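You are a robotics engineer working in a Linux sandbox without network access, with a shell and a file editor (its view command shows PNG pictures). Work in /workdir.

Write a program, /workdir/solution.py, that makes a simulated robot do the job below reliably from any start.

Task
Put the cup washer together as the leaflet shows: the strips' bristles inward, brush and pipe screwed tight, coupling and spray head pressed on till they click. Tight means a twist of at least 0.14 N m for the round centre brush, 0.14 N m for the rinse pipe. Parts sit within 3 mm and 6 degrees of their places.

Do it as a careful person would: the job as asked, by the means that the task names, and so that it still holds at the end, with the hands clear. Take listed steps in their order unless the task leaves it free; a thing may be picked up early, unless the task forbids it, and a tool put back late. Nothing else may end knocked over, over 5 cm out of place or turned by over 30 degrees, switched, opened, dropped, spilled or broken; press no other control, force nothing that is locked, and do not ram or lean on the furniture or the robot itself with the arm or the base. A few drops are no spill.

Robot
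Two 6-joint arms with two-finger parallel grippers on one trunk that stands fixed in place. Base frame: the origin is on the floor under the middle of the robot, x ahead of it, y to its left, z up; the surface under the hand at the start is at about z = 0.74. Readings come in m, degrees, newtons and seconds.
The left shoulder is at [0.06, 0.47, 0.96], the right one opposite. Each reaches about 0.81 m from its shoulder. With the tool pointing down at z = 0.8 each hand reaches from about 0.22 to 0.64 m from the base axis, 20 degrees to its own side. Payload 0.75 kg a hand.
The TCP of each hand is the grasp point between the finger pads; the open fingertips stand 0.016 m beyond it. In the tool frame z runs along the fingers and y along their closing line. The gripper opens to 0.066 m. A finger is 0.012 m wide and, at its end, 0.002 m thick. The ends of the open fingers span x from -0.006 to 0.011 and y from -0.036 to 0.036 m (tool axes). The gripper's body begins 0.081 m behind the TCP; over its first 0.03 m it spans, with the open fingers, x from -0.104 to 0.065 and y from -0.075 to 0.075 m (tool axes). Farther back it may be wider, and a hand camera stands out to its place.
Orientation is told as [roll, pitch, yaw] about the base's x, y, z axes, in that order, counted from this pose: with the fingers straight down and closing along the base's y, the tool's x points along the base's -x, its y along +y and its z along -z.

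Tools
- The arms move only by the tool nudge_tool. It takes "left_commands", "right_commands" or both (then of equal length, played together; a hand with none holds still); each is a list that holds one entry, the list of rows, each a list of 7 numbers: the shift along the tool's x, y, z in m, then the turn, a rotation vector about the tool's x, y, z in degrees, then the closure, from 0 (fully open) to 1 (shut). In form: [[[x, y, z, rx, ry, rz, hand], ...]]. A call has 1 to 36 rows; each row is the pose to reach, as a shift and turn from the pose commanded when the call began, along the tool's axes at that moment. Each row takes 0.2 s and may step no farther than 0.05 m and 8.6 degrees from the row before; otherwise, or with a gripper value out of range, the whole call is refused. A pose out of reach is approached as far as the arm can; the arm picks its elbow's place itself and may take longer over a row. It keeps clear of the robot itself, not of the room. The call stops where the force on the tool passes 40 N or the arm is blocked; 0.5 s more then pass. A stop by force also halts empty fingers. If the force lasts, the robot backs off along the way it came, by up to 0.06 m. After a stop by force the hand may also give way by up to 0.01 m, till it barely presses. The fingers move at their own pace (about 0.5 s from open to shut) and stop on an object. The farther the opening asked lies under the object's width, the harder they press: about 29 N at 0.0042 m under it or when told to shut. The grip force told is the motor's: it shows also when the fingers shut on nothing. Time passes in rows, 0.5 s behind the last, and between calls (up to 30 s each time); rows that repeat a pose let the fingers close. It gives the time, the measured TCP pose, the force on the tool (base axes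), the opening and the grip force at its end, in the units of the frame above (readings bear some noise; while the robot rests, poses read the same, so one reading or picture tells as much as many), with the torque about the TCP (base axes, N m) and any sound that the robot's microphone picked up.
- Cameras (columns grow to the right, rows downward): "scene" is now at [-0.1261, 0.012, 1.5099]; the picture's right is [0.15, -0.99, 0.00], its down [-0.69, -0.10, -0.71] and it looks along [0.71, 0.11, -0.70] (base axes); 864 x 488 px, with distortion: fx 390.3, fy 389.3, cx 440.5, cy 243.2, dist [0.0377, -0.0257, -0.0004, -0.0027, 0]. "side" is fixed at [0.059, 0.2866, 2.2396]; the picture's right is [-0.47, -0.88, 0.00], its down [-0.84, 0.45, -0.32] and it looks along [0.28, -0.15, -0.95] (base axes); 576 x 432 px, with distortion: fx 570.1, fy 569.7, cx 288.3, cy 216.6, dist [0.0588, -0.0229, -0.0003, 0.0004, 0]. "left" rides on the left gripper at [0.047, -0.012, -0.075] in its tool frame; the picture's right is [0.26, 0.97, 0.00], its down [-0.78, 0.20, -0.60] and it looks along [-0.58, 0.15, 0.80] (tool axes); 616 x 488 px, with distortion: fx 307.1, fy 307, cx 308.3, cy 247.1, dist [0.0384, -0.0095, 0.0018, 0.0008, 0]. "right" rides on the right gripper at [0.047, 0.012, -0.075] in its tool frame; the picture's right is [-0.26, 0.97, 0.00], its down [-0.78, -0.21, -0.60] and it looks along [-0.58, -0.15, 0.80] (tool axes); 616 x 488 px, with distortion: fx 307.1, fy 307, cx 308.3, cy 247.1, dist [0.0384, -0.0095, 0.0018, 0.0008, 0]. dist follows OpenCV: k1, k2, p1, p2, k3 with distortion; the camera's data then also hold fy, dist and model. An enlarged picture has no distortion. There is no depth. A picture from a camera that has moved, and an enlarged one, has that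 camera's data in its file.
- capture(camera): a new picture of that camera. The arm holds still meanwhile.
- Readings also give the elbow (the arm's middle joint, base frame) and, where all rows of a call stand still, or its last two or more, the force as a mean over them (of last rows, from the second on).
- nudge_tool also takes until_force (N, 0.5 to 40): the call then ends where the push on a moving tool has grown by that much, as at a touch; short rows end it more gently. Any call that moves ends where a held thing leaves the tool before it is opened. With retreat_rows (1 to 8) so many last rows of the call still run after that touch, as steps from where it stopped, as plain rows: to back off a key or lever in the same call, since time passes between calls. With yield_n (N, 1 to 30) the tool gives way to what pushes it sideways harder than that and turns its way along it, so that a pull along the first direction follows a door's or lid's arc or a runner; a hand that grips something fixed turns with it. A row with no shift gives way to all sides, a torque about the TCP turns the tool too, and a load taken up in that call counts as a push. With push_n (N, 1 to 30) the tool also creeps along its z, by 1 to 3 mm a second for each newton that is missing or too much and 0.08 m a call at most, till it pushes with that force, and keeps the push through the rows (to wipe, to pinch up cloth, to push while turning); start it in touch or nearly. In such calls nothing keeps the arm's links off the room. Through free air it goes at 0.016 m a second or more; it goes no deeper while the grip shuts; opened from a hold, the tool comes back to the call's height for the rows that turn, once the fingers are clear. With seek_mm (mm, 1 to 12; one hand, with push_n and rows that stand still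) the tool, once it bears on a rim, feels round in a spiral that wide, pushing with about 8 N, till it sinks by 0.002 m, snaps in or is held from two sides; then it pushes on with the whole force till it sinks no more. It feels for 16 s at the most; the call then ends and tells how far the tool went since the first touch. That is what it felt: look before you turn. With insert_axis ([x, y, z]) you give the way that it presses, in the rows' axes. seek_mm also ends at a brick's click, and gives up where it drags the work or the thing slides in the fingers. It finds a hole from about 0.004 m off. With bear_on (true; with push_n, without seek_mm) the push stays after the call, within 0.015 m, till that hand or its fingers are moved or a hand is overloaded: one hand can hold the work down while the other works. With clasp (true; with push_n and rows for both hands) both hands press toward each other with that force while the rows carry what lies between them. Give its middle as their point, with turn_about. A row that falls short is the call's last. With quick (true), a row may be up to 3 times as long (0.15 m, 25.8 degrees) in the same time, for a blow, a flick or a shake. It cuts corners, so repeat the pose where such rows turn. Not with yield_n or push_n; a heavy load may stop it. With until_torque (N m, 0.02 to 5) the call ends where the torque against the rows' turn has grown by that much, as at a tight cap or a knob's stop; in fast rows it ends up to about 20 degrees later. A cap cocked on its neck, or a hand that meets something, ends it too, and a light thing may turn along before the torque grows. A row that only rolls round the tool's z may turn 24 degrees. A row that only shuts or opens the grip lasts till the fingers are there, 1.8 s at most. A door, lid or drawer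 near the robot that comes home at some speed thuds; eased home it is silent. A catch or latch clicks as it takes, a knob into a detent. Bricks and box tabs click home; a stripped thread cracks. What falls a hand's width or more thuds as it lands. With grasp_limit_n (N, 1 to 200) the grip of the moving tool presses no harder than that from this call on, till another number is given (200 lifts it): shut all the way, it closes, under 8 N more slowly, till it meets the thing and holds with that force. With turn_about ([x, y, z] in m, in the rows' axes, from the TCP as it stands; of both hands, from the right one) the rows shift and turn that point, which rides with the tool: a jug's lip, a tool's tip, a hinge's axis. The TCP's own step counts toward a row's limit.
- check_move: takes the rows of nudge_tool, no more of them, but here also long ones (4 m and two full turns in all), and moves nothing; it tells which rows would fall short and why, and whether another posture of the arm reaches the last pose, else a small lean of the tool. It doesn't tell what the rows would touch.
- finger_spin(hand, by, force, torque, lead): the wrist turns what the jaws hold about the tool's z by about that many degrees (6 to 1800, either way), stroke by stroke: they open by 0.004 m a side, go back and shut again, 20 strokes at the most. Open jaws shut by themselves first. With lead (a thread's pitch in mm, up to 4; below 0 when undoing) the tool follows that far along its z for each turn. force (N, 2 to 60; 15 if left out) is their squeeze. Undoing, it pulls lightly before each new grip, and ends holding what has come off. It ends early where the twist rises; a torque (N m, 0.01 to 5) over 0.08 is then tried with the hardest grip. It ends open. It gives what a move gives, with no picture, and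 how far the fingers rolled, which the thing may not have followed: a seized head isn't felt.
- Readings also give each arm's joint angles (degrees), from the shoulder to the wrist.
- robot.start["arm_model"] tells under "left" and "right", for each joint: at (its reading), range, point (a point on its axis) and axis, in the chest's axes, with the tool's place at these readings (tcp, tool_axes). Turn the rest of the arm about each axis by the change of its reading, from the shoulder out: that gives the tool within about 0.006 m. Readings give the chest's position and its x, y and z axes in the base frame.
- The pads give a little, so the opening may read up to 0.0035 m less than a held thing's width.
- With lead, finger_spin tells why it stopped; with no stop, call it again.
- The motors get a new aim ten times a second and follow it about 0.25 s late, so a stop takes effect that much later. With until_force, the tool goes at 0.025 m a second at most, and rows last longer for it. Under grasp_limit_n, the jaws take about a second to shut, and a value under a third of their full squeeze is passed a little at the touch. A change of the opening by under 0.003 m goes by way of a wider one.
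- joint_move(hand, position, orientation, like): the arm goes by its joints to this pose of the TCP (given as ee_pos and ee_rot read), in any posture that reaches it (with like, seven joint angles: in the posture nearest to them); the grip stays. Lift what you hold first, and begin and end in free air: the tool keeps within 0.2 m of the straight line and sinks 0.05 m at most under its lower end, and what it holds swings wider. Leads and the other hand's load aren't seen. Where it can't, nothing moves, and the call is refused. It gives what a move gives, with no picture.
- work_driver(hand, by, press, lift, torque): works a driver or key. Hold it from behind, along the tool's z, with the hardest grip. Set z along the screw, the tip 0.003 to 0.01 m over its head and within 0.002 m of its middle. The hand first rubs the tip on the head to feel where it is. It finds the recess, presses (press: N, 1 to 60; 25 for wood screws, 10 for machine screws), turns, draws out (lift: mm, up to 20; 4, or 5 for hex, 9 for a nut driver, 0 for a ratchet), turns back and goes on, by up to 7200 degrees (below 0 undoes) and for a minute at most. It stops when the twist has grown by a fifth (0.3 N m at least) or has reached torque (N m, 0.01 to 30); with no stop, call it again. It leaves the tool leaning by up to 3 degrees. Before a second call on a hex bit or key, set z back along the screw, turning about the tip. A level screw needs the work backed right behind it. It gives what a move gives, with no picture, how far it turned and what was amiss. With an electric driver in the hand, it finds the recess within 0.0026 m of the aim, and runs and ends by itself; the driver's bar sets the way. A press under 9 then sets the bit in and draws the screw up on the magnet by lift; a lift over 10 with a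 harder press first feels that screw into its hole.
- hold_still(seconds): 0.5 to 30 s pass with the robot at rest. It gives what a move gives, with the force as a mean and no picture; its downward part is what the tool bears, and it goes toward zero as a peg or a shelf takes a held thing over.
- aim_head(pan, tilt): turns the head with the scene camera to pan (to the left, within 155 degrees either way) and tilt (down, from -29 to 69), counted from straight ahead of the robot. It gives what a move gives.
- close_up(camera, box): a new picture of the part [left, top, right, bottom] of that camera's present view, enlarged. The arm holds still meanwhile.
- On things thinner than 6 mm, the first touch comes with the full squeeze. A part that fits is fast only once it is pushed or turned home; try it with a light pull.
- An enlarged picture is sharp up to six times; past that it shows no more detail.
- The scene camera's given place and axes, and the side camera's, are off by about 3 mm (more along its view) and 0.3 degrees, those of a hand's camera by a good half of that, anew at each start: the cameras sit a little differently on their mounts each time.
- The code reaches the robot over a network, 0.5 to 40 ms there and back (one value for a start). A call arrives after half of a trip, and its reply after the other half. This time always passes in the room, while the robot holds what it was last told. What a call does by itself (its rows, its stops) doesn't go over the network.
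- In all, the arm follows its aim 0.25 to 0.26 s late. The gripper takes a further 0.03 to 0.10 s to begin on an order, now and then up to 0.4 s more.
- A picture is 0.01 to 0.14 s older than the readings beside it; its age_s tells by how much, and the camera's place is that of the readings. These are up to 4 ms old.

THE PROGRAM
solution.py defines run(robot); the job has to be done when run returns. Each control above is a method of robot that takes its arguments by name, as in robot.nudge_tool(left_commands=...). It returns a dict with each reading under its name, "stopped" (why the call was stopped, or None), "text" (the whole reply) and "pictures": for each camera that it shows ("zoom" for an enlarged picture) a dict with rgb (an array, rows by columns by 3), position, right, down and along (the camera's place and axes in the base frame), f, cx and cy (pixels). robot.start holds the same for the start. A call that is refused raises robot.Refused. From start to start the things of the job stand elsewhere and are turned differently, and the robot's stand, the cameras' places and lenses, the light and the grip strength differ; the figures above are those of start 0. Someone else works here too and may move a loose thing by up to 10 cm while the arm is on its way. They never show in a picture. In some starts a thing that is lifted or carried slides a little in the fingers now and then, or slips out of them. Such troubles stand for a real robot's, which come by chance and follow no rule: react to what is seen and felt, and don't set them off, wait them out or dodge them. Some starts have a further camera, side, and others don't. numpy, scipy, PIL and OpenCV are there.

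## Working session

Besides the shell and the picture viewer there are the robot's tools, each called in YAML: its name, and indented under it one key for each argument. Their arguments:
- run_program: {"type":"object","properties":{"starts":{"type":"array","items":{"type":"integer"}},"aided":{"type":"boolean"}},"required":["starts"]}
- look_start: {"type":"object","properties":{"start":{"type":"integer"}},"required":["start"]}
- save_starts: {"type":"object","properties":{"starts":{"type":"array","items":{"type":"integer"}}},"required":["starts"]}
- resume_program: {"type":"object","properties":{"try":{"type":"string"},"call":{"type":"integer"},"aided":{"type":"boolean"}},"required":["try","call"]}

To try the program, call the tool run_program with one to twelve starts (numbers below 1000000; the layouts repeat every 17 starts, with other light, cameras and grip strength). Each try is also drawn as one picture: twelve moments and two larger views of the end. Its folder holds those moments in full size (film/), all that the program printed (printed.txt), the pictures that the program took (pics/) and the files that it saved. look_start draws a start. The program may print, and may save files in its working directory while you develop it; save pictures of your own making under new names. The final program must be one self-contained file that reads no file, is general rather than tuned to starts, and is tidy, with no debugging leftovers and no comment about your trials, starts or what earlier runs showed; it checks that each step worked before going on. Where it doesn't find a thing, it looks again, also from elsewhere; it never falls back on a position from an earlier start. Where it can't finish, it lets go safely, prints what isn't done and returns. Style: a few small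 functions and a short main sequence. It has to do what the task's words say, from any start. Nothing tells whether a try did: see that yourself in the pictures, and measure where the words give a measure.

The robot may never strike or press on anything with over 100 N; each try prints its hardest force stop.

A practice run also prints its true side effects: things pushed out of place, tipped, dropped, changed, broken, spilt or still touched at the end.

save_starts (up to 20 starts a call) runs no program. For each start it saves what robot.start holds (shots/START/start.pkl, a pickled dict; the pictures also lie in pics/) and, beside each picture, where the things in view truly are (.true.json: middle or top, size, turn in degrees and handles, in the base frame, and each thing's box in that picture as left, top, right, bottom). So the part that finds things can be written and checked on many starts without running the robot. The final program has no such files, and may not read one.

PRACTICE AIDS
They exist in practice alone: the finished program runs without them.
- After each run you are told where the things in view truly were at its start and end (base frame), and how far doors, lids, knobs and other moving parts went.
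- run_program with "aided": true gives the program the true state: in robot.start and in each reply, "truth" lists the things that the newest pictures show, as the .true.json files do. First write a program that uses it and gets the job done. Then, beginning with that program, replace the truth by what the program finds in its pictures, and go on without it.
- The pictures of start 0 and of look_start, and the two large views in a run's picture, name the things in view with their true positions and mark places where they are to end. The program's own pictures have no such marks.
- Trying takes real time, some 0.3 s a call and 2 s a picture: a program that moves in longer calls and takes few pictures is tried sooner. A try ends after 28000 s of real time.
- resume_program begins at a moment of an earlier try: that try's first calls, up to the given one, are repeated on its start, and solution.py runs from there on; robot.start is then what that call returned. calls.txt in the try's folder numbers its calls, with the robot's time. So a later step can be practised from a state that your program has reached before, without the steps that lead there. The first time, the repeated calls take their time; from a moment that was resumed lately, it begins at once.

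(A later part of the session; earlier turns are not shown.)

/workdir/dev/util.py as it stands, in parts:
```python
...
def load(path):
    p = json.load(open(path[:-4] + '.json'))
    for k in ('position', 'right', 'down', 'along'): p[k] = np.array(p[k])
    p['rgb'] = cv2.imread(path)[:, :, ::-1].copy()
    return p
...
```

```bash
cd /workdir && cat dev/log.py dev/begin.py dev/e8.py dev/e9.py dev/e6.py dev/build.sh dev/tools.py dev/util.py dev/layouts.py dev/colours.py dev/shownotes.py
```

```text
import pickle
class Log:
    def __init__(self, robot):
        self.robot, self.start, self.Refused, self.log = robot, robot.start, robot.Refused, []
        global LOG
        LOG = self
        self.truth = robot.start.get('truth')
        self.add('start', {}, robot.start)
    def add(self, name, kw, r):
        d = {k: v for k, v in r.items() if k != 'pictures'}
        d['pictures'] = {c: {k: v for k, v in p.items() if k != 'rgb'} for c, p in (r.get('pictures') or {}).items()}
        self.log.append((name, kw, d))
        if r.get('truth'): self.truth = r['truth']
    def __getattr__(self, name):
        def call(**kw):
            r = getattr(self.robot, name)(**kw)
            self.add(name, kw, r)
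            return r
        return call
    def save(self):
        pickle.dump(self.log, open('log.pkl', 'wb')); pickle.dump(NOTES, open('notes.pkl', 'wb'))
    def true(self, name):
        return [t for t in self.truth if name in t['name']]
np.set_printoptions(precision=2, suppress=True, linewidth=200, formatter={'float': lambda x: f'{x:.3g}' if abs(x) < 100 else f'{x:.0f}'})

NOTES = []
def g6(g): return np.round(np.asarray(g) * [1e3, 1e3, 1e3, 1, 1, 1], 1)
def note(tag, *a):
    n = len(LOG.log) - 1
    if a and isinstance(a[0], View):
        view, part, pose, share = a[:4]
        NOTES.append(dict(tag=tag, n=n, name=part.name, pipe=CELL.rig.shape is not WASHER, cam=view.pose, pose=pose, share=share, width=ARMS[view.name].width if view.name in ARMS else None, hand=view.hand and view.hand[1], extra=a[4:]))
        if tag == 'spot': print(n, ' spot', part.name, round(share, 2), g6(gap(part.pose, pose)))
        elif tag == 'held': print(n, ' held', round(share, 2), g6(gap(a[4], pose)), end='')
        elif tag == 'lock': print(' lock', round(share, 2), end='')
        elif tag == 'far': print(' |', view.name[0], round(share, 2), end='')
        elif tag == 'both': print('', round(share, 2), g6(gap(a[8], pose))[:3], end='')
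        else: print(n, '', tag, part.name, round(share, 2))
    elif tag == '=':
        rel = inv(CELL.rig.washer @ a[0].seat) @ a[1]; print(' =', np.round(1e3 * rel[:3, 3], 1), np.degrees(rel[:2, 2]).round(1))
    else: print(n, '', tag, *[g6(x) if isinstance(x, np.ndarray) and x.shape == (6,) else x for x in a])
TRUE = {'cage': 'tablet cage', 'sieve': 'sieve', 'coupling': 'coupling', 'brush': 'centre brush', 'strip': 'brush strip', 'ring': 'pot ring', 'pipe': 'rinse pipe', 'sleeve': 'valve sleeve', 'rest': 'cup rest', 'head': 'spray head'}
def true_poses(robot, name):
    ts = [t for t in robot.true(TRUE[name]) if 'holder' not in t['name']]
    return [shift(*t['centre'][:2], t['foot_top_z'][0]) @ turn(z=t['yaw'] - 90 * (name == 'strip')) @ shift(x=-0.009 * (name == 'strip')) for t in ts]
def scene_look(rig):
    v = rig.look('scene', apply(rig.washer, MM * np.array([(x, y, z) for x in (-230, 230) for y in (-160, 160) for z in (0, 170)])))
    share = rig.lock(v, CELL.bodies())
    if share < 0.5:
        W = find_washer(v); print('refind', share, W is not None)
        if W is not None: rig.place_washer(W); share = rig.lock(v, CELL.bodies())
    return share
def calibrate(cell):
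    for side, arm in cell.arms.items():
        c = cell.rig.washer[:3, 3]; h = bearing(c - SHOULDER[side])
        pose = raised(side, tool_at(c - 0.14 * unit((c - SHOULDER[side]) * (1, 1, 0)), h, 15), 0.23)
        arm.follow(swing(arm, pose)); v = cell.rig.look(side); print('calib', side, round(cell.rig.lock(v, cell.bodies()), 2), arm.offset); park(arm)
def begin(robot):
    global ARMS, CELL
    CELL = cell = Cell(robot); ARMS = cell.arms; rig = cell.rig
    for a in cell.arms.values(): a.reset(a.home)
    robot.aim_head(pan=0, tilt=50)
    v = rig.look('scene'); rig.place_washer(find_washer(v))
    for ys in ((0, 0.62), (-0.48, 0.14)): rig.look('scene', [(x, y, TABLE + z) for x in (0.24, 0.76) for y in ys for z in (0, 0.0)])
    rig.look('scene')
    for name in KINDS:
        for part, pose in zip([p for p in cell.parts if p.name == name], true_poses(robot, name)): part.pose = pose
    strips = [p.pose for p in cell.parts if p.name == 'strip']
    mid = np.mean([p[:3, 3] for p in strips], 0)
    cell.stands.append((Shape().box((-32, -103, 0), (32, 103, 34)), shift(*mid[:2], TABLE) @ turn(z=bearing(strips[0][:3, 0])) @ shift(x=0.003)))
    b, p = [q.pose[:3, 3] for q in cell.parts if q.name in ('brush', 'pipe')]
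    cell.stands.append((Shape().box((-82, -35, 0), (88, 35, 16)), shift(*(b + p)[:2] / 2, TABLE) @ turn(z=bearing(b - p))))
    scene_look(rig)
    for part in cell.parts:
        if part.pose is not None: rig.look('scene', around(part.shape, part.pose, 0.02), 0.17)
    calibrate(cell)
    for name in KINDS:
        for part in [p for p in cell.parts if p.name == name and p.pose is None][:1]:
            for pose in true_poses(robot, name)[:1]: part.pose = pose
    return cell

def said(reply):
    keep = [l for l in reply['text'].split('\n') if not re.match(r'(t:|left|right|chest|head pan)', l)]
    return ' | '.join(keep)[:400]
import re
def P(cell, name, k=0): return [p for p in cell.parts if p.name == name][k]
def told(hold):
    part = hold.part
    print(part.name, hold.arm.side, 'tilt', round(np.degrees(np.arccos(-hold.grasp[2, 2]))), inverse(hold.arm.side, part.pose @ hold.grasp).round(), inverse(hold.arm.side, CELL.rig.washer @ part.seat @ hold.spin @ hold.grasp).round())
def truth_in_seat(cell, part):
    cell.rig.look('scene'); w = LOG.true('cup washer')[0]; W = shift(*w['centre'][:2], TABLE) @ turn(z=w['yaw'])
    for t in LOG.true(TRUE[part.name]):
        if 'holder' not in t['name']: print('   TRUE', t['name'], 'xy', (apply(inv(W), t['centre']) * 1e3)[:2].round(1), 'foot', round(t['foot_top_z'][0] * 1e3 - 740), 'tilt', t['tilt'], 'yaw', wrap(t['yaw'] - w['yaw']))
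def click_home(cell, hold, seated):
    arm = hold.arm; arm.clicked = False
    for attempt in range(2):
        aside = np.zeros(2)
        for f in (8, 14, 20, 26, 32):
            arm.press(f, aside); aside = aside + 0.6 * arm.force[:2]; note('pressed', f, gap(seated, arm.pose), arm.force, said(arm.reply))
            if arm.clicked: return
        release(hold); truth_in_seat(cell, hold.part); arm.settle(seated); arm.grip(0)
def screw(cell, part):
    part.placed = False; part.pose = cell.rig.washer @ part.seat
    grasp = pinch((0, 0, part.kind.tips * MM), 0, 0) @ shift(x=0.003)
    arm = max(cell.arms.values(), key=lambda a: leeway(a.side, shift(z=0.03) @ part.pose @ part.spins @ grasp).max())
    if leeway(arm.side, shift(z=0.03) @ part.pose @ part.spins @ grasp).max() < 2: part.placed = True; print('no screw'); return
    q = inverse(arm.side, part.pose @ grasp); start = forward(arm.side, np.r_[q[:5], -150])
    part.pose = start @ inv(grasp)
    hold = Hold(arm, part, grasp, part.kind.width * MM, np.eye(4)); print('screw', arm.side, q)
    take(cell, hold); q = arm.read + arm.offset; p0 = arm.pose
    for k in range(6):
        a0 = arm.read[5]
        arm.send([arm.aim + (0, 0, 0, 0, 0, 150 - arm.aim[5])], until_torque=0.15)
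        note('stroke', round(arm.read[5] - a0), gap(p0, arm.pose), arm.width, arm.force, arm.reply[arm.side + '_moment'], said(arm.reply))
        if arm.reply['stopped']:
            truth_in_seat(cell, part); break
        arm.grip(hold.width + 0.008); arm.follow([q]); arm.settle(shift(z=-0.002 * (k + 1)) @ p0, 0.0015); arm.grip(0)
    release(hold); part.placed = True; part.seat = shift(z=-part.kind.home * MM) @ part.seat; park(arm)
    if part.name == 'pipe': cell.rig.shape = WASHER_WITH_PIPE
def do(cell, part):
    if part.pose is None: print(part.name, 'unseen'); return
    hold = choose_hold(cell, part, cell.rig.washer @ part.seat, (part.kind.mouth + part.kind.shaft) * MM)
    if hold is None: print(part.name, 'no hold'); return
    told(hold); arm = hold.arm
    try:
        pick(cell, hold); seated = insert(cell, hold)
        if part.name in ('coupling', 'head'): click_home(cell, hold, seated)
        sight(cell, hold); part.placed = True
    except Trouble as e: print('TROUBLE', e)
    release(hold); park(cell.other(arm)); park(arm)
    truth_in_seat(cell, part)
    try:
        if part.name in ('brush', 'pipe') and part.placed: screw(cell, part)
    except Trouble as e: print('TROUBLE', e); [park(a) for a in cell.arms.values()]
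    cell.rig.doubt(0.001); scene_look(cell.rig)
import sys, io
def run(robot):
    robot = Log(robot); out = sys.stdout; sys.stdout = buf = io.StringIO()
    try:
        cell = begin(robot)
        for part in cell.parts:
            if part.name == 'ring' and not all(p.placed for p in cell.parts if p.name == 'strip'): continue
            if part.name in ('sleeve', 'rest', 'head') and cell.rig.shape is WASHER: continue
            do(cell, part)
    finally:
        robot.save(); sys.stdout = out; open('detail.txt', 'w').write(buf.getvalue())
HITCH = {'cage': (CAGE, 46, 16), 'sieve': (SIEVE, 40.5, 19), 'boss': (STUD, 44, 13), 'nipple': (NIPPLE, 54, 7.5)}
def scene_look(rig):
    rig.lenses['scene'].pose = rig.true_camera('scene', rig.head, rig.state)
    v = rig.look('scene', apply(rig.washer, MM * np.array([(x, y, z) for x in (-230, 230) for y in (-160, 160) for z in (0, 170)])))
    W = find_washer(v); rig.place_washer(W); return rig.lock(v)
def tow(robot, rig, side, hitch, move, spin):
    a = rig.arms[side]; at, top, r = HITCH[hitch]
    P = apply(rig.washer, MM * np.array([*at, 32 + 3.5 + 15 if hitch != 'nipple' else 57]))
    opts = [(h, t) for h in range(0, 360, 15) for t in (0, 10, 20, 30, 40)]
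    poses = np.array([tool_at(P, h, t) @ shift(z=-0.016) for h, t in opts]); poses[:, :3, 3] = P - [0, 0, 0.015] - 0.016 * poses[:, :3, 2] - 0.004 * poses[:, :3, 0] + [0, 0, 0.001]
    ends = twist(np.r_[move, 0, 0, 0, spin], P) @ poses
    lee = np.minimum(np.minimum(leeway(side, poses), leeway(side, ends)), leeway(side, shift(z=0.07) @ poses))
    pot = Shape().tube(64.3, 32, 154, POT)
    clr = clearance(poses, 2 * r * MM + 0.016, [(pot, rig.washer)])
    score = np.minimum(lee, 12) + 600 * clr - 0.2 * np.array(opts)[:, 1] - 0.02 * np.abs(inverse(side, poses)[:, 5]) - 100 * (lee < 0) - 100 * (clr < 0.005)
    k = score.argmax(); g = inv(rig.washer) @ poses[k]; print(side, hitch, 'grasp', opts[k], 'lee', lee[k].round(), 'clr', clr[k].round(3))
    if score[k] < -50: return
    a.closure = 1 - (2 * r * MM + 0.018) / OPENING
    hi = shift(z=0.2) @ poses[k]
    while leeway(side, hi) < 0: hi = shift(*(0.01 * unit((SHOULDER[side] - P) * [1, 1, 0]))) @ hi
    a.swing(hi)
    for dz in (0.07, 0.03):
        a.line(shift(z=dz) @ rig.washer @ g, step=0.03); v = rig.look(side); p0 = v.pose; s = rig.lock(v); print('  lock', round(s, 2), gap(p0, v.pose) * [1e3, 1e3, 1e3, 1, 1, 1], a.offset)
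    a.settle(shift(z=0.015) @ rig.washer @ g); a.line(rig.washer @ g); a.grip(0); print('  width', a.width, 'err', gap(a.pose, rig.washer @ g) * [1e3, 1e3, 1e3, 1, 1, 1])
    rig.look(side)
    w0 = robot.true('washer')[0]; start = a.pose; goal = twist(np.r_[move, 0, 0, 0, spin], P) @ start
    F = 13 * unit(np.r_[move, 0])
    for it in range(3):
        path = a.track(goal, 0.008); path = [a.read + a.offset] * 4 + path + path[-1:] * 4
        pushes = np.outer(np.r_[0.4, 0.7, 0.9, np.ones(len(path) - 7), 1, 1, 1, 1], F)
        a.follow(path, pushes, free=False); e = gap(a.pose, goal)
        print('  towed: left', e * [1e3, 1e3, 1e3, 1, 1, 1], 'F', a.reply[side + '_contact_force'], a.reply[side + '_moment'], 'w', a.width, a.reply['stopped'])
        if norm(e[:2]) < 0.008 or a.reply['stopped']: break
        F = (norm(F) + 2) * unit(e[:3] * [1, 1, 0])
    a.follow([a.read + a.offset] * 3, np.outer([0.6, 0.3, 0], F), free=False)
    a.grip(2 * r * MM + 0.018); a.line(shift(z=0.07) @ a.pose, step=0.03)
    hi = shift(z=0.13) @ a.pose
    while leeway(side, hi) < 0: hi = shift(*(0.01 * unit((SHOULDER[side] - P) * [1, 1, 0]))) @ hi
    a.swing(hi); a.swing(a.home)
    s = scene_look(rig); w1 = robot.true('washer')[0]
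    print('  true', w0['centre'][:2], w0['yaw'], '->', w1['centre'][:2], w1['yaw'], 'est', rig.state[-1], round(s, 2))

def run(robot):
    robot = Log(robot)
    try:
        arms = {s: Arm(robot, s) for s in ('left', 'right')}; rig = Rig(robot, arms)
        for a in arms.values(): a.reset(a.home)
        robot.aim_head(pan=0, tilt=50)
        v = rig.look('scene'); rig.head = v.given; rig.place_washer(find_washer(v)); print(scene_look(rig), rig.state[-1], robot.true('washer'))
        if rig.state[-1, 0] > 0.6:
            tow(robot, rig, 'left', 'cage', [-0.10, 0.0], 0)
            tow(robot, rig, 'right', 'nipple', [0.0, -0.07], 15)
        else:
            tow(robot, rig, 'left', 'cage', [-0.07, 0.04], 0)
            tow(robot, rig, 'right', 'sieve', [0.07, -0.01], 20)
            tow(robot, rig, 'right', 'boss', [-0.02, 0.07], 15)
    finally:
        robot.save()
#!/bin/bash
# build.sh [dev file...]: final modules, plus the log wrapper and an experiment if named
cd /workdir
if [ $# -gt 0 ]; then cat dev/[0-8][0-9]_*.py dev/log.py dev/begin.py "$@" > solution.py; else cat dev/[0-9][0-9]_*.py > solution.py; fi
python3 dev/names.py && python3 -c "import solution" && wc -l solution.py
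import sys; sys.path.insert(0,'/workdir/dev')
from util import *
import time
for _f in sorted(glob.glob('/workdir/dev/[0-8][0-9]_*.py')): exec(open(_f).read())
np.set_printoptions(precision=2, suppress=True, linewidth=200)
def draw(view,items,name=None,scale=1,gamma=1):
    im=cv2.resize(view.rgb[:,:,::-1],None,fx=scale,fy=scale,interpolation=cv2.INTER_CUBIC); im=(255*(im/255)**gamma).astype(np.uint8)
    for k,(sh,pose) in enumerate(items):
        _,px,_=visible_edges(sh,pose,view,[i for j,i in enumerate(items) if j!=k])
        for u,v in (px+0.5)*scale-0.5: cv2.circle(im,(int(u*16),int(v*16)),13,(0,0,255) if sh in (WASHER,WASHER_WITH_PIPE) else (255,255,0),-1,cv2.LINE_AA,4)
    if name: cv2.imwrite(name,im)
    return im
def show(g): return np.round(np.asarray(g)*[1e3,1e3,1e3,1,1,1],1)
import json, pickle, glob, os, sys
import numpy as np, cv2
def load(path):
    p = json.load(open(path[:-4] + '.json'))
    for k in ('position', 'right', 'down', 'along'): p[k] = np.array(p[k])
    p['rgb'] = cv2.imread(path)[:, :, ::-1].copy()
    return p
def unproj(p, u, v, z):
    d = p['right'] * (u - p['cx']) / p['f'] + p['down'] * (v - p['cy']) / p['f'] + p['along']
    t = (z - p['position'][2]) / d[2]
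    return p['position'] + t * d, t / p['f']
import json, glob, numpy as np
NAMES={'blue cup washer':'washer','grey pot ring':'ring','orange tablet cage':'cage','drain sieve':'sieve','brass hose coupling':'coupling','round centre brush':'brush','rinse pipe':'pipe','white valve sleeve':'sleeve','green cup rest':'rest','yellow spray head':'head','brush strip':'strip','peg holder':'holder'}
def layout(n):
    seen=[]
    for f in sorted(glob.glob(f'/workdir/shots/{n}/pics/*.true.json')):
        d=json.load(open(f)); d=d if isinstance(d,list) else d.get('things',d)
        for t in d:
            c=t.get('centre') or t.get('top')
            if c and not any(s['name']==t['name'] and np.allclose(s.get('centre') or s.get('top'),c,atol=2e-3) for s in seen): seen.append(t)
    return seen
from tools import *
from layouts import *
TRUE = {'cage': 'tablet cage', 'sieve': 'sieve', 'coupling': 'coupling', 'brush': 'centre brush', 'strip': 'brush strip', 'ring': 'pot ring', 'pipe': 'rinse pipe', 'sleeve': 'valve sleeve', 'rest': 'cup rest', 'head': 'spray head'}
def tposes(things, name):
    ts = [t for t in things if TRUE[name] in t['name'] and 'holder' not in t['name']]
    return [shift(*t['centre'][:2], t['foot_top_z'][0]) @ turn(z=t['yaw'] - 90 * (name == 'strip')) @ shift(x=-0.009 * (name == 'strip')) for t in ts]
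def undist(p):
    K = np.array([[p['f'], 0, p['cx']], [0, p.get('fy', p['f']), p['cy']], [0, 0, 1]]); K2 = K.copy(); K2[1, 1] = p['f']
    return dict(p, rgb=cv2.undistort(p['rgb'], K, np.array(p['dist']), None, K2)) if p.get('dist') else p
M = {'cage orange': ('cage', [(0, 0, 8)]), 'cage white': ('cage', [(0, 0, 38)]), 'sieve': ('sieve', [(0, 0, 5), (0, 0, 15), (9, 0, 5), (-9, 0, 5)]), 'coupling': ('coupling', [(0, 0, 5), (0, 0, 15), (0, 0, 25)]),
     'bristle': ('brush', [(0, 0, 40), (0, 0, 60)]), 'knob': ('brush', [(0, 0, 140)]), 'strip top': ('strip', [(0, 0, 130)]), 'strip br': ('strip', [(10, 0, 50), (10, 0, 80)]), 'ring': ('ring', list(57 * ring_of(8) + (0, 0, 32))),
     'nut': ('pipe', [(0, 0, 8)]), 'tube': ('pipe', [(0, 0, 70), (0, 0, 100)]), 'sleeve': ('sleeve', [(0, 0, 5)]), 'rest': ('rest', [(0, 0, 0)]), 'head': ('head', [(0, 0, 12)])}
if __name__ == '__main__':
    out = {k: [] for k in M}; woods = []; spread = []
    for n in range(17):
        v = View(undist(load(f'shots/{n}/pics/000_scene.png'))); things = layout(n)
        g = np.stack(np.meshgrid(np.linspace(0.3, 0.7, 30), np.linspace(-0.35, 0.45, 60), [TABLE]), -1).reshape(1, -1, 3)
        c = v.colours(v.project(g))[0]; wood = np.median(c[c[:, 0] > 1.4 * c[:, 2]], 0); c = c[c[:, 0] > 1.4 * c[:, 2]]; woods.append(wood)
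        def rel(c): l = np.log((c + 12) / (wood + 12)); return np.c_[l[:, 0] - l[:, 1], l[:, 2] - l[:, 1], l[:, 1]]
        spread.append(np.percentile(rel(c), [5, 95], axis=0))
        W = [t for t in things if 'cup washer' in t['name']][0]; W = shift(*W['centre'][:2], TABLE) @ turn(z=W['yaw'])
        for k, (name, pts) in M.items():
            for pose in tposes(things, name):
                P = apply(pose, np.array(pts) * MM)
                if v.shows(P, [(WASHER, W)]).all(): out[k].append(np.median(rel(v.colours(v.project(P)[None])[0]), 0))
    print(np.array(woods).astype(int).tolist()); print(np.mean(spread, 0))
    for k, a in out.items(): print(f'{k:12}', len(a), np.median(a, 0), np.percentile(a, 12, axis=0), np.percentile(a, 88, axis=0))

    from shownotes import pics_of
    run = 'runs/017_start33'; L, files = pics_of(run); things = layout(16)
    for n in sorted(files)[:3] + [k for k in sorted(files) if L[k][1]['camera'] != 'scene'][:2]:
        v = View(load(files[n])); px = v.project(g); c = v.colours(px)[0][v.frames(px[0])]; c = c[c[:, 0] > 1.4 * c[:, 2]]; wood = np.median(c, 0)
        print(n, L[n][1]['camera'], wood, np.percentile(rel(c), [5, 95], axis=0).ravel())
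        if L[n][1]['camera'] == 'scene' and n != sorted(files)[0]:
            for k, (name, pts) in M.items():
                for pose in tposes(things, name)[:1]:
                    P = apply(pose, np.array(pts) * MM)
                    if v.frames(v.project(P)).all(): print('    ', k, np.median(rel(v.colours(v.project(P)[None])[0]), 0))
# shownotes.py run cols n1 n2 ... : overlays of the fits noted at those calls -> view/a.png
from tools import *
def pics_of(run):
    L=pickle.load(open(run+'/log.pkl','rb')); files=sorted(glob.glob(run+'/pics/*_zoom.png')); calls=[n for n,l in enumerate(L) if l[0]=='close_up']
    off=len(files)-len(calls)
    return L,dict(zip(calls,files[off:]))
def view_of(nt,files):
    v=View(load(files[nt['n']])); v.pose=nt['cam']
    if nt['hand'] is not None: v.hand=hand_shape(nt['width']),nt['hand']
    return v
if __name__=='__main__':
    run=glob.glob(f'runs/{sys.argv[1]}*')[0]; cols=int(sys.argv[2]); L,files=pics_of(run); N=pickle.load(open(run+'/notes.pkl','rb')); tiles=[]
    for n in map(int,sys.argv[3:]):
        nts=[x for x in N if x['n']==n]
        if nts:
            nt=nts[-1]; v=view_of(nt,files); items=[(SHAPES[nt['name']],nt['pose'])]+([(WASHER_WITH_PIPE if nt.get('pipe') else WASHER,nt['extra'][0])] if nt['tag'] in('lock','far','both') else [])+([(hand_shape(nt['extra'][3]),nt['extra'][2])] if nt['tag'] in('far','both') else []); im=draw(v,items)
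        else: im=cv2.imread(files[n])
        im=cv2.resize(im,(int(im.shape[1]*488/im.shape[0]),488))[:,:864]; cv2.putText(im,str(n),(5,18),0,0.6,(0,255,255),2); tiles.append(im)
    w=max(t.shape[1] for t in tiles); tiles=[np.pad(t,((0,0),(0,w-t.shape[1]),(0,0))) for t in tiles]; tiles+=[tiles[0]*0]*(-len(tiles)%cols)
    M=np.vstack([np.hstack(tiles[i:i+cols]) for i in range(0,len(tiles),cols)]); s=min(1,1700/M.shape[1]); cv2.imwrite('view/a.png',cv2.resize(M,None,fx=s,fy=s,interpolation=cv2.INTER_AREA))
```

View /workdir/start0/pics/000_scene.png

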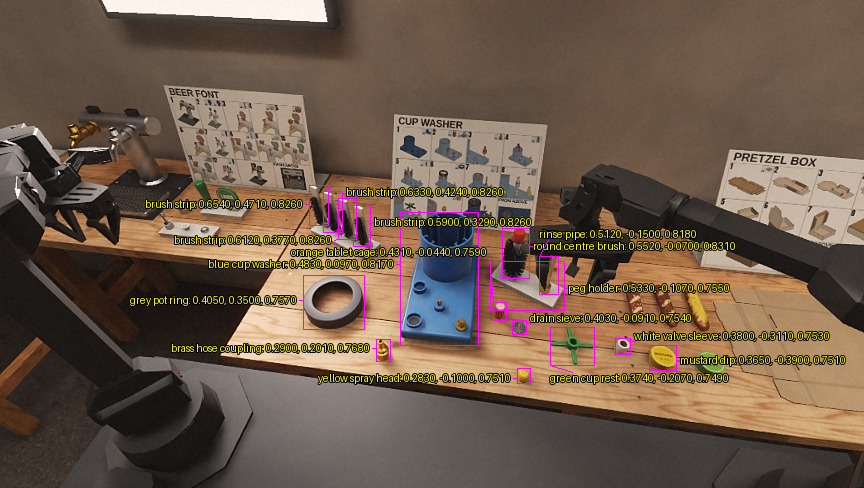

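View /workdir/view/lay0.png

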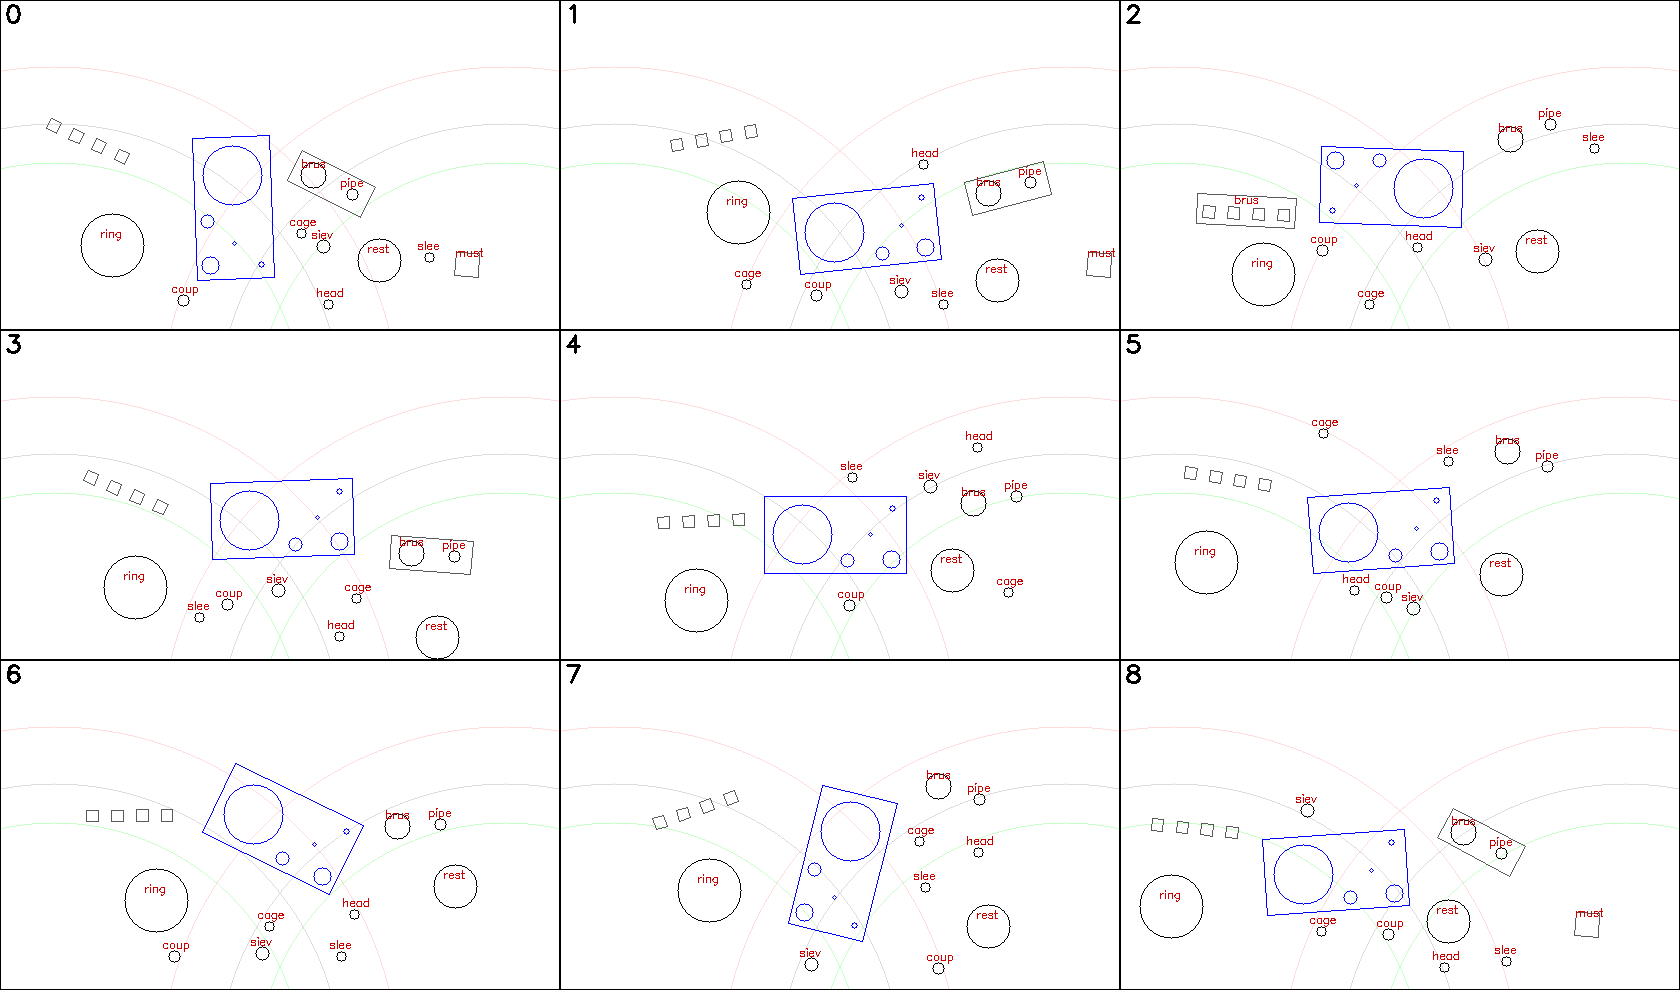

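View /workdir/view/lay1.png

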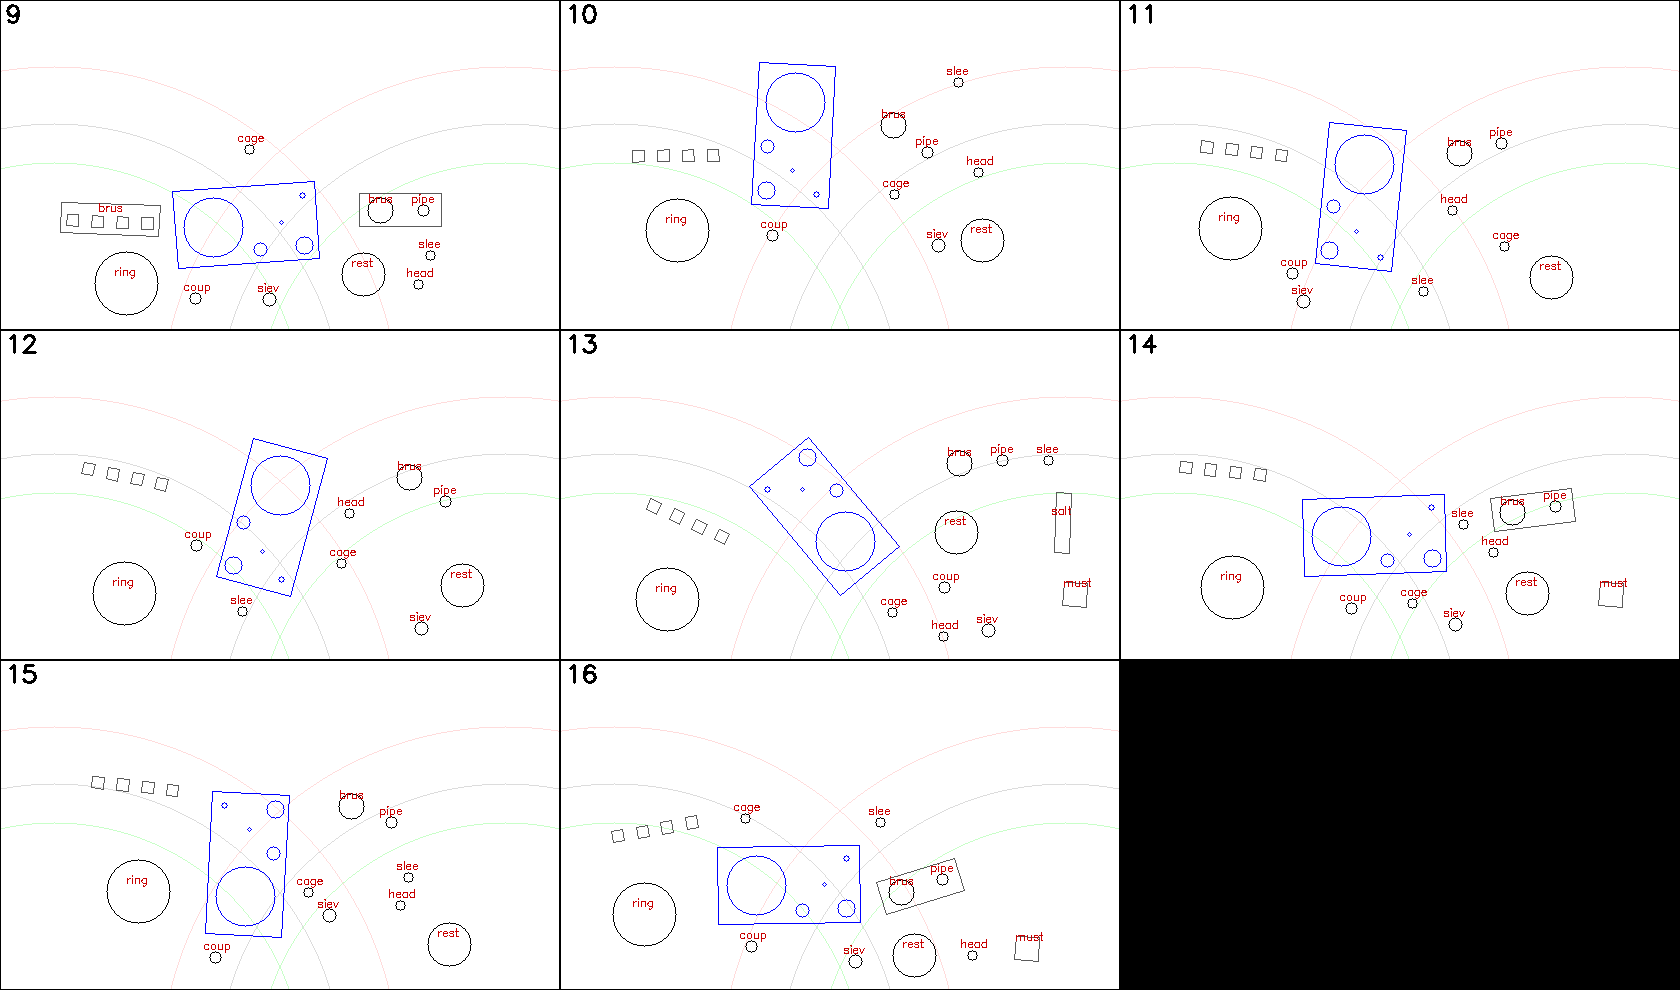

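```bash
cd /workdir && ls runs | tail -5; grep -n -i "thud\|left the tool\|TROUBLE" runs/017*/detail.txt runs/017*/calls.txt | cut -c1-220 | head -20; python3 - <<'E'
import pickle,glob
for run in glob.glob('runs/017*'):
    L=pickle.load(open(run+'/log.pkl','rb'))
    from collections import Counter
    print(run, Counter(l[0] for l in L), Counter(str(l[2].get('stopped'))[:90] for l in L))
    for n,l in enumerate(L):
        if 'left the tool' in str(l[2].get('stopped')): print(n, l[2]['t'], l[2]['left_ee_pos'], l[2]['right_ee_pos'], l[2]['text'][:300]); 
E
```

```text
013_start9
014_start1
014_start9
015_start9
017_start33
runs/017_start33/detail.txt:84:TROUBLE the fingers missed the brush
runs/017_start33/detail.txt:133:TROUBLE the fingers missed the strip
runs/017_start33/detail.txt:142:537  held 0.23 [1.6 5.2 1.3 1.2 -0.9 0.1]TROUBLE the pipe is not seen in the fingers
runs/017_start33 Counter({'nudge_tool': 374, 'close_up': 167, 'joint_move': 2, 'start': 1, 'aim_head': 1}) Counter({'None': 541, 'stopped in row 11 (left hand): the force on the tool passed its limit at 40 N (the reading': 1, 'stopped in row 4 (left hand): the force on the tool passed its limit at 40 N (the readings': 1, 'stopped in row 5 (left hand): the force on the tool passed its limit at 40 N (the readings': 1, 'stopped in row 11 (right hand): the held thing left the tool; the commanded pose is now th': 1})
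534 766.9 [0.2727, 0.5674, 1.059] [0.4612, -0.2157, 1.0749] t: 766.9
left_ee_pos: [0.2727, 0.5674, 1.059]
left_ee_rot: [-1.7, 3.6, 20.5]
left_contact_force: [-0.4, -0.9, -0.7]
left_moment: [0.02, 0.03, -0.01]
left_gripper_width: 0.032
left_grasp_force: 0.0
left_joint angles: [-25.8, -21.1, 0.0, 111.7, 1.4, 93.3, -5.2]
left_elbow: [0.0132, 0.4469, 1.2611]
rig
```

```bash
cd /workdir && python3 - <<'E'
import pickle,glob,re
L=pickle.load(open('runs/017_start33/log.pkl','rb'))
for n in range(531,540):
    l=L[n]; print(n,l[0],l[2].get('t'),l[2].get('right_ee_pos'),l[2].get('right_gripper_width'),l[2].get('stopped'), [x for x in l[2]['text'].split('\n') if 'heard' in x])
for l in L:
    s=l[2].get('stopped')
    if s and 'force' in s: print(s); break
for l in L[::-1]:
    p=[t for t in l[2].get('truth') or [] if 'rinse pipe' in t['name']]
    if p: print(p); break
E
ls runs/017_start33 runs/017_start33/film; sed -n 1,40p runs/017_start33/detail.txt | cut -c1-200
```

```text
531 nudge_tool 760.6 [0.4613, -0.2169, 0.8595] 0.0297 None []
532 nudge_tool 761.9 [0.4618, -0.2167, 0.8594] 0.0129 None []
533 nudge_tool 763.8 [0.4616, -0.2163, 0.8862] 0.0129 None []
534 nudge_tool 766.9 [0.4612, -0.2157, 1.0749] 0.0 stopped in row 11 (right hand): the held thing left the tool; the commanded pose is now the measured one ['heard: thud']
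535 nudge_tool 772.2 [0.4146, 0.0692, 0.9283] 0.0 None []
536 nudge_tool 776.8 [0.4148, 0.0694, 0.9288] 0.0 None []
537 close_up None None None None []
538 nudge_tool 778.6 [0.414, 0.0694, 0.929] 0.0 None []
539 nudge_tool 779.9 [0.4147, 0.069, 0.9295] 0.0221 None []
stopped in row 11 (left hand): the force on the tool passed its limit at 40 N (the readings are from after the stop); the commanded pose is now the measured one
[{'name': 'rinse pipe', 'centre': [0.459, -0.214, 0.818], 'size': [0.026, 0.026, 0.125], 'yaw': 137.0, 'tilt': 0, 'foot_top_z': [0.756, 0.881]}]
runs/017_start33:
calls.txt
detail.txt
film
film.png
log.pkl
notes.pkl
pics
printed.txt
solution.py

runs/017_start33/film:
00_0s.png
01_41s.png
02_65s.png
03_105s.png
04_145s.png
05_182s.png
06_260s.png
07_323s.png
08_449s.png
09_624s.png
10_695s.png
11_791s.png
calib left 0.85 [-0.0554 -0.0189 0.19 0.166 -0.657 0.198]
calib right 0.93 [0.00661 -0.0238 0.0102 -0.751 0.0572 -2.22]
cage left tilt 0 [-27 66 34 0 80 -73] [-49 43 73 0 64 -110]
29  spot cage 0.34 [5.6 -0 -2.7 0 -0.1 0]
33  spot cage 0.44 [0.4 0.8 -0.8 0 -0 -0]
37  width 0.0221 0.024
42  held 0.53 [0.1 -0.6 3.4 -1.1 0 0] lock 0.72 | r 0.81 0.75 [-0.2 -0.4 -1] | s 0.86 0.84 [0.1 -0.1 0] = [3.7 -2.2 28.2] [-1.5 1.2]
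49  held 0.57 [0.1 0.3 1.2 0.6 -0.5 -0] lock 0.67 | r 0.81 0.78 [-0.3 -0.2 -1.1] | s 0.88 0.76 [-0 -0 -0.1] = [-0.5 -0 14.1] [-0.3 0.1]
56  entered [-0.6 0.3 -9.9 0.3 0.2 -0.1] [-1.7 1.6 0.4]
57  down [0.5 -0.5 1.9 -0.1 -0.2 -0.1] [-1.8 1.7 5.7]
58  held 0.49 [0.5 0.9 0.8 1.4 -0.8 -0] lock 0.61 | r 0.83 0.72 [0.1 -0.3 -0.1] | s 0.89 0.66 [0.2 0.1 -0.1] = [-0.3 0.7 2.3] [0.9 -0.8]
   TRUE orange tablet cage xy [27.1 -54.5] foot 34 tilt 0 yaw 74.0
sieve right tilt 10 [62 38 92 2 40 -10] [52 47 66 5 57 -26]
69  spot sieve 0.89 [1.2 -2.4 -1.7 0 -0.1 0]
71  spot sieve 0.91 [0.1 0.2 0.4 0 -0.1 0]
73  width 0.0106 0.012
78  held 0.86 [0.2 -0.1 0.3 0.4 -0.1 0] lock 0.73 | l 0.7 0.76 [-0.5 -1.2 1.2] | s 0.84 0.87 [0.2 -0.2 -0.1] = [3.3 1.9 22.3] [0.6 0.9]
85  held 0.86 [0.2 1.2 -0.8 -0.2 -0.6 0.1] lock 0.73 | l 0.72 0.63 [0.3 0.4 -0.3] | s 0.85 0.85 [-0.2 0.3 0.1] = [2.2 0.9 7.9] [0.1 -1.3]
89  entered [0.7 -0.8 -2.5 0.2 0.2 -0.1] [-5.5 -6.2 7.1]
94  entered [0.8 -0.3 -1.8 0.2 0.1 -0.2] [-5.6 -6.6 5.9]
96  held 0.87 [0 -0.5 0 -0.4 0.2 -0] lock 0.74 | l 0.72 0.72 [-0.7 -1.1 0.8] | s 0.84 0.84 [0.3 -0.5 -0.2] = [-2 1.9 16] [0.4 0.8]
103  held 0.88 [0.3 1.2 -0.3 -0.4 -0.4 0.1] lock 0.72 | l 0.74 0.79 [-0.6 -0.8 0.5] | s 0.85 0.87 [0.2 -0.2 -0] = [-0.9 1.1 11.3] [-0.2 -0.2]
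113  entered [1.2 0.8 -0.1 0.5 -0.3 -0.2] [-4.3 -5.1 10.7]
118  entered [1.5 1.6 0.9 0.7 -0.3 -0.3] [-3.9 -5.2 13.1]
120  held 0.88 [0.4 1 -0.4 0.2 -0.4 0.1] lock 0.7 | l 0.74 0.63 [-0.7 -0.6 -0.1] | s 0.85 0.89 [-0.2 -0.1 -0.1] = [-1 0.7 9] [0.4 -0.1]
130  entered [1.4 0.7 -1.5 0.4 -0.5 -0.2] [-1.9 -3.1 8.6]
135  entered [-0.2 1.7 -0.9 0.5 -0.2 -0] [-4.8 -6.5 7.7]
137  held 0.83 [0.8 0.7 0.3 -0.1 -0.3 0.1] lock 0.75 | l 0.74 0.77 [-0.5 -0.7 0.7] | s 0.84 0.87 [0.2 -0.2 -0] = [2 -0.6 10.2] [-0.3 0.3]
144  entered [1.5 0.5 0.3 0.4 -0.3 -0.2] [-4.3 -7.3 7.8]
149  entered [1.3 0.5 -5.3 0.4 -0.5 -0.1] [0.2 -0.4 0.1]
150  down [-0.2 0.2 2.1 0.1 -0.1 -0] [-2.1 -2.8 -0.5]
151  held 0.78 [0.6 1.5 -0.9 0.6 -0.7 0.1] lock 0.68 | l 0.74 0.73 [-0.3 -0.3 0.1] | s 0.84 0.9 [0.1 -0.1 -0] = [-0.5 0.9 1.8] [1.3 -0.8]
   TRUE drain sieve xy [118 -52.1] foot 34 tilt 0 yaw 177.0
coupling left tilt 30 [-62 35 107 36 54 -134] [-48 54 57 3 39 -6]
162  spot coupling 0.75 [0.1 -1.7 1.1 -0 0 -0]
164  spot coupling 0.77 [0 -0.4 -0.1 -0 0 0]
168  width 0.0271 0.028
173  held 0.75 [-0.2 -0.3 1 -0.2 0.4 0.2] lock 0.65 | r 0.79 0.75 [0.7 -0.8 -1.2] | s 0.75 0.0 [0 0 -0] = [-1.6 1.9 30.8] [-0.1 0.6]
180  held 0.77 [-0.6 0.7 1.1 -0 -0.4 -0.1] lock 0.68 | r 0.82 0.77 [0.9 -0.9 -1.4] | s 0.71 0.0 [-0 -0 0] = [-0.5 -0.1 19.1] [0.1 -0.1]
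187  entered [1.2 -1.3 -2.4 -0.5 -0.6 -0.1] [-4.4 4 1.3]
```

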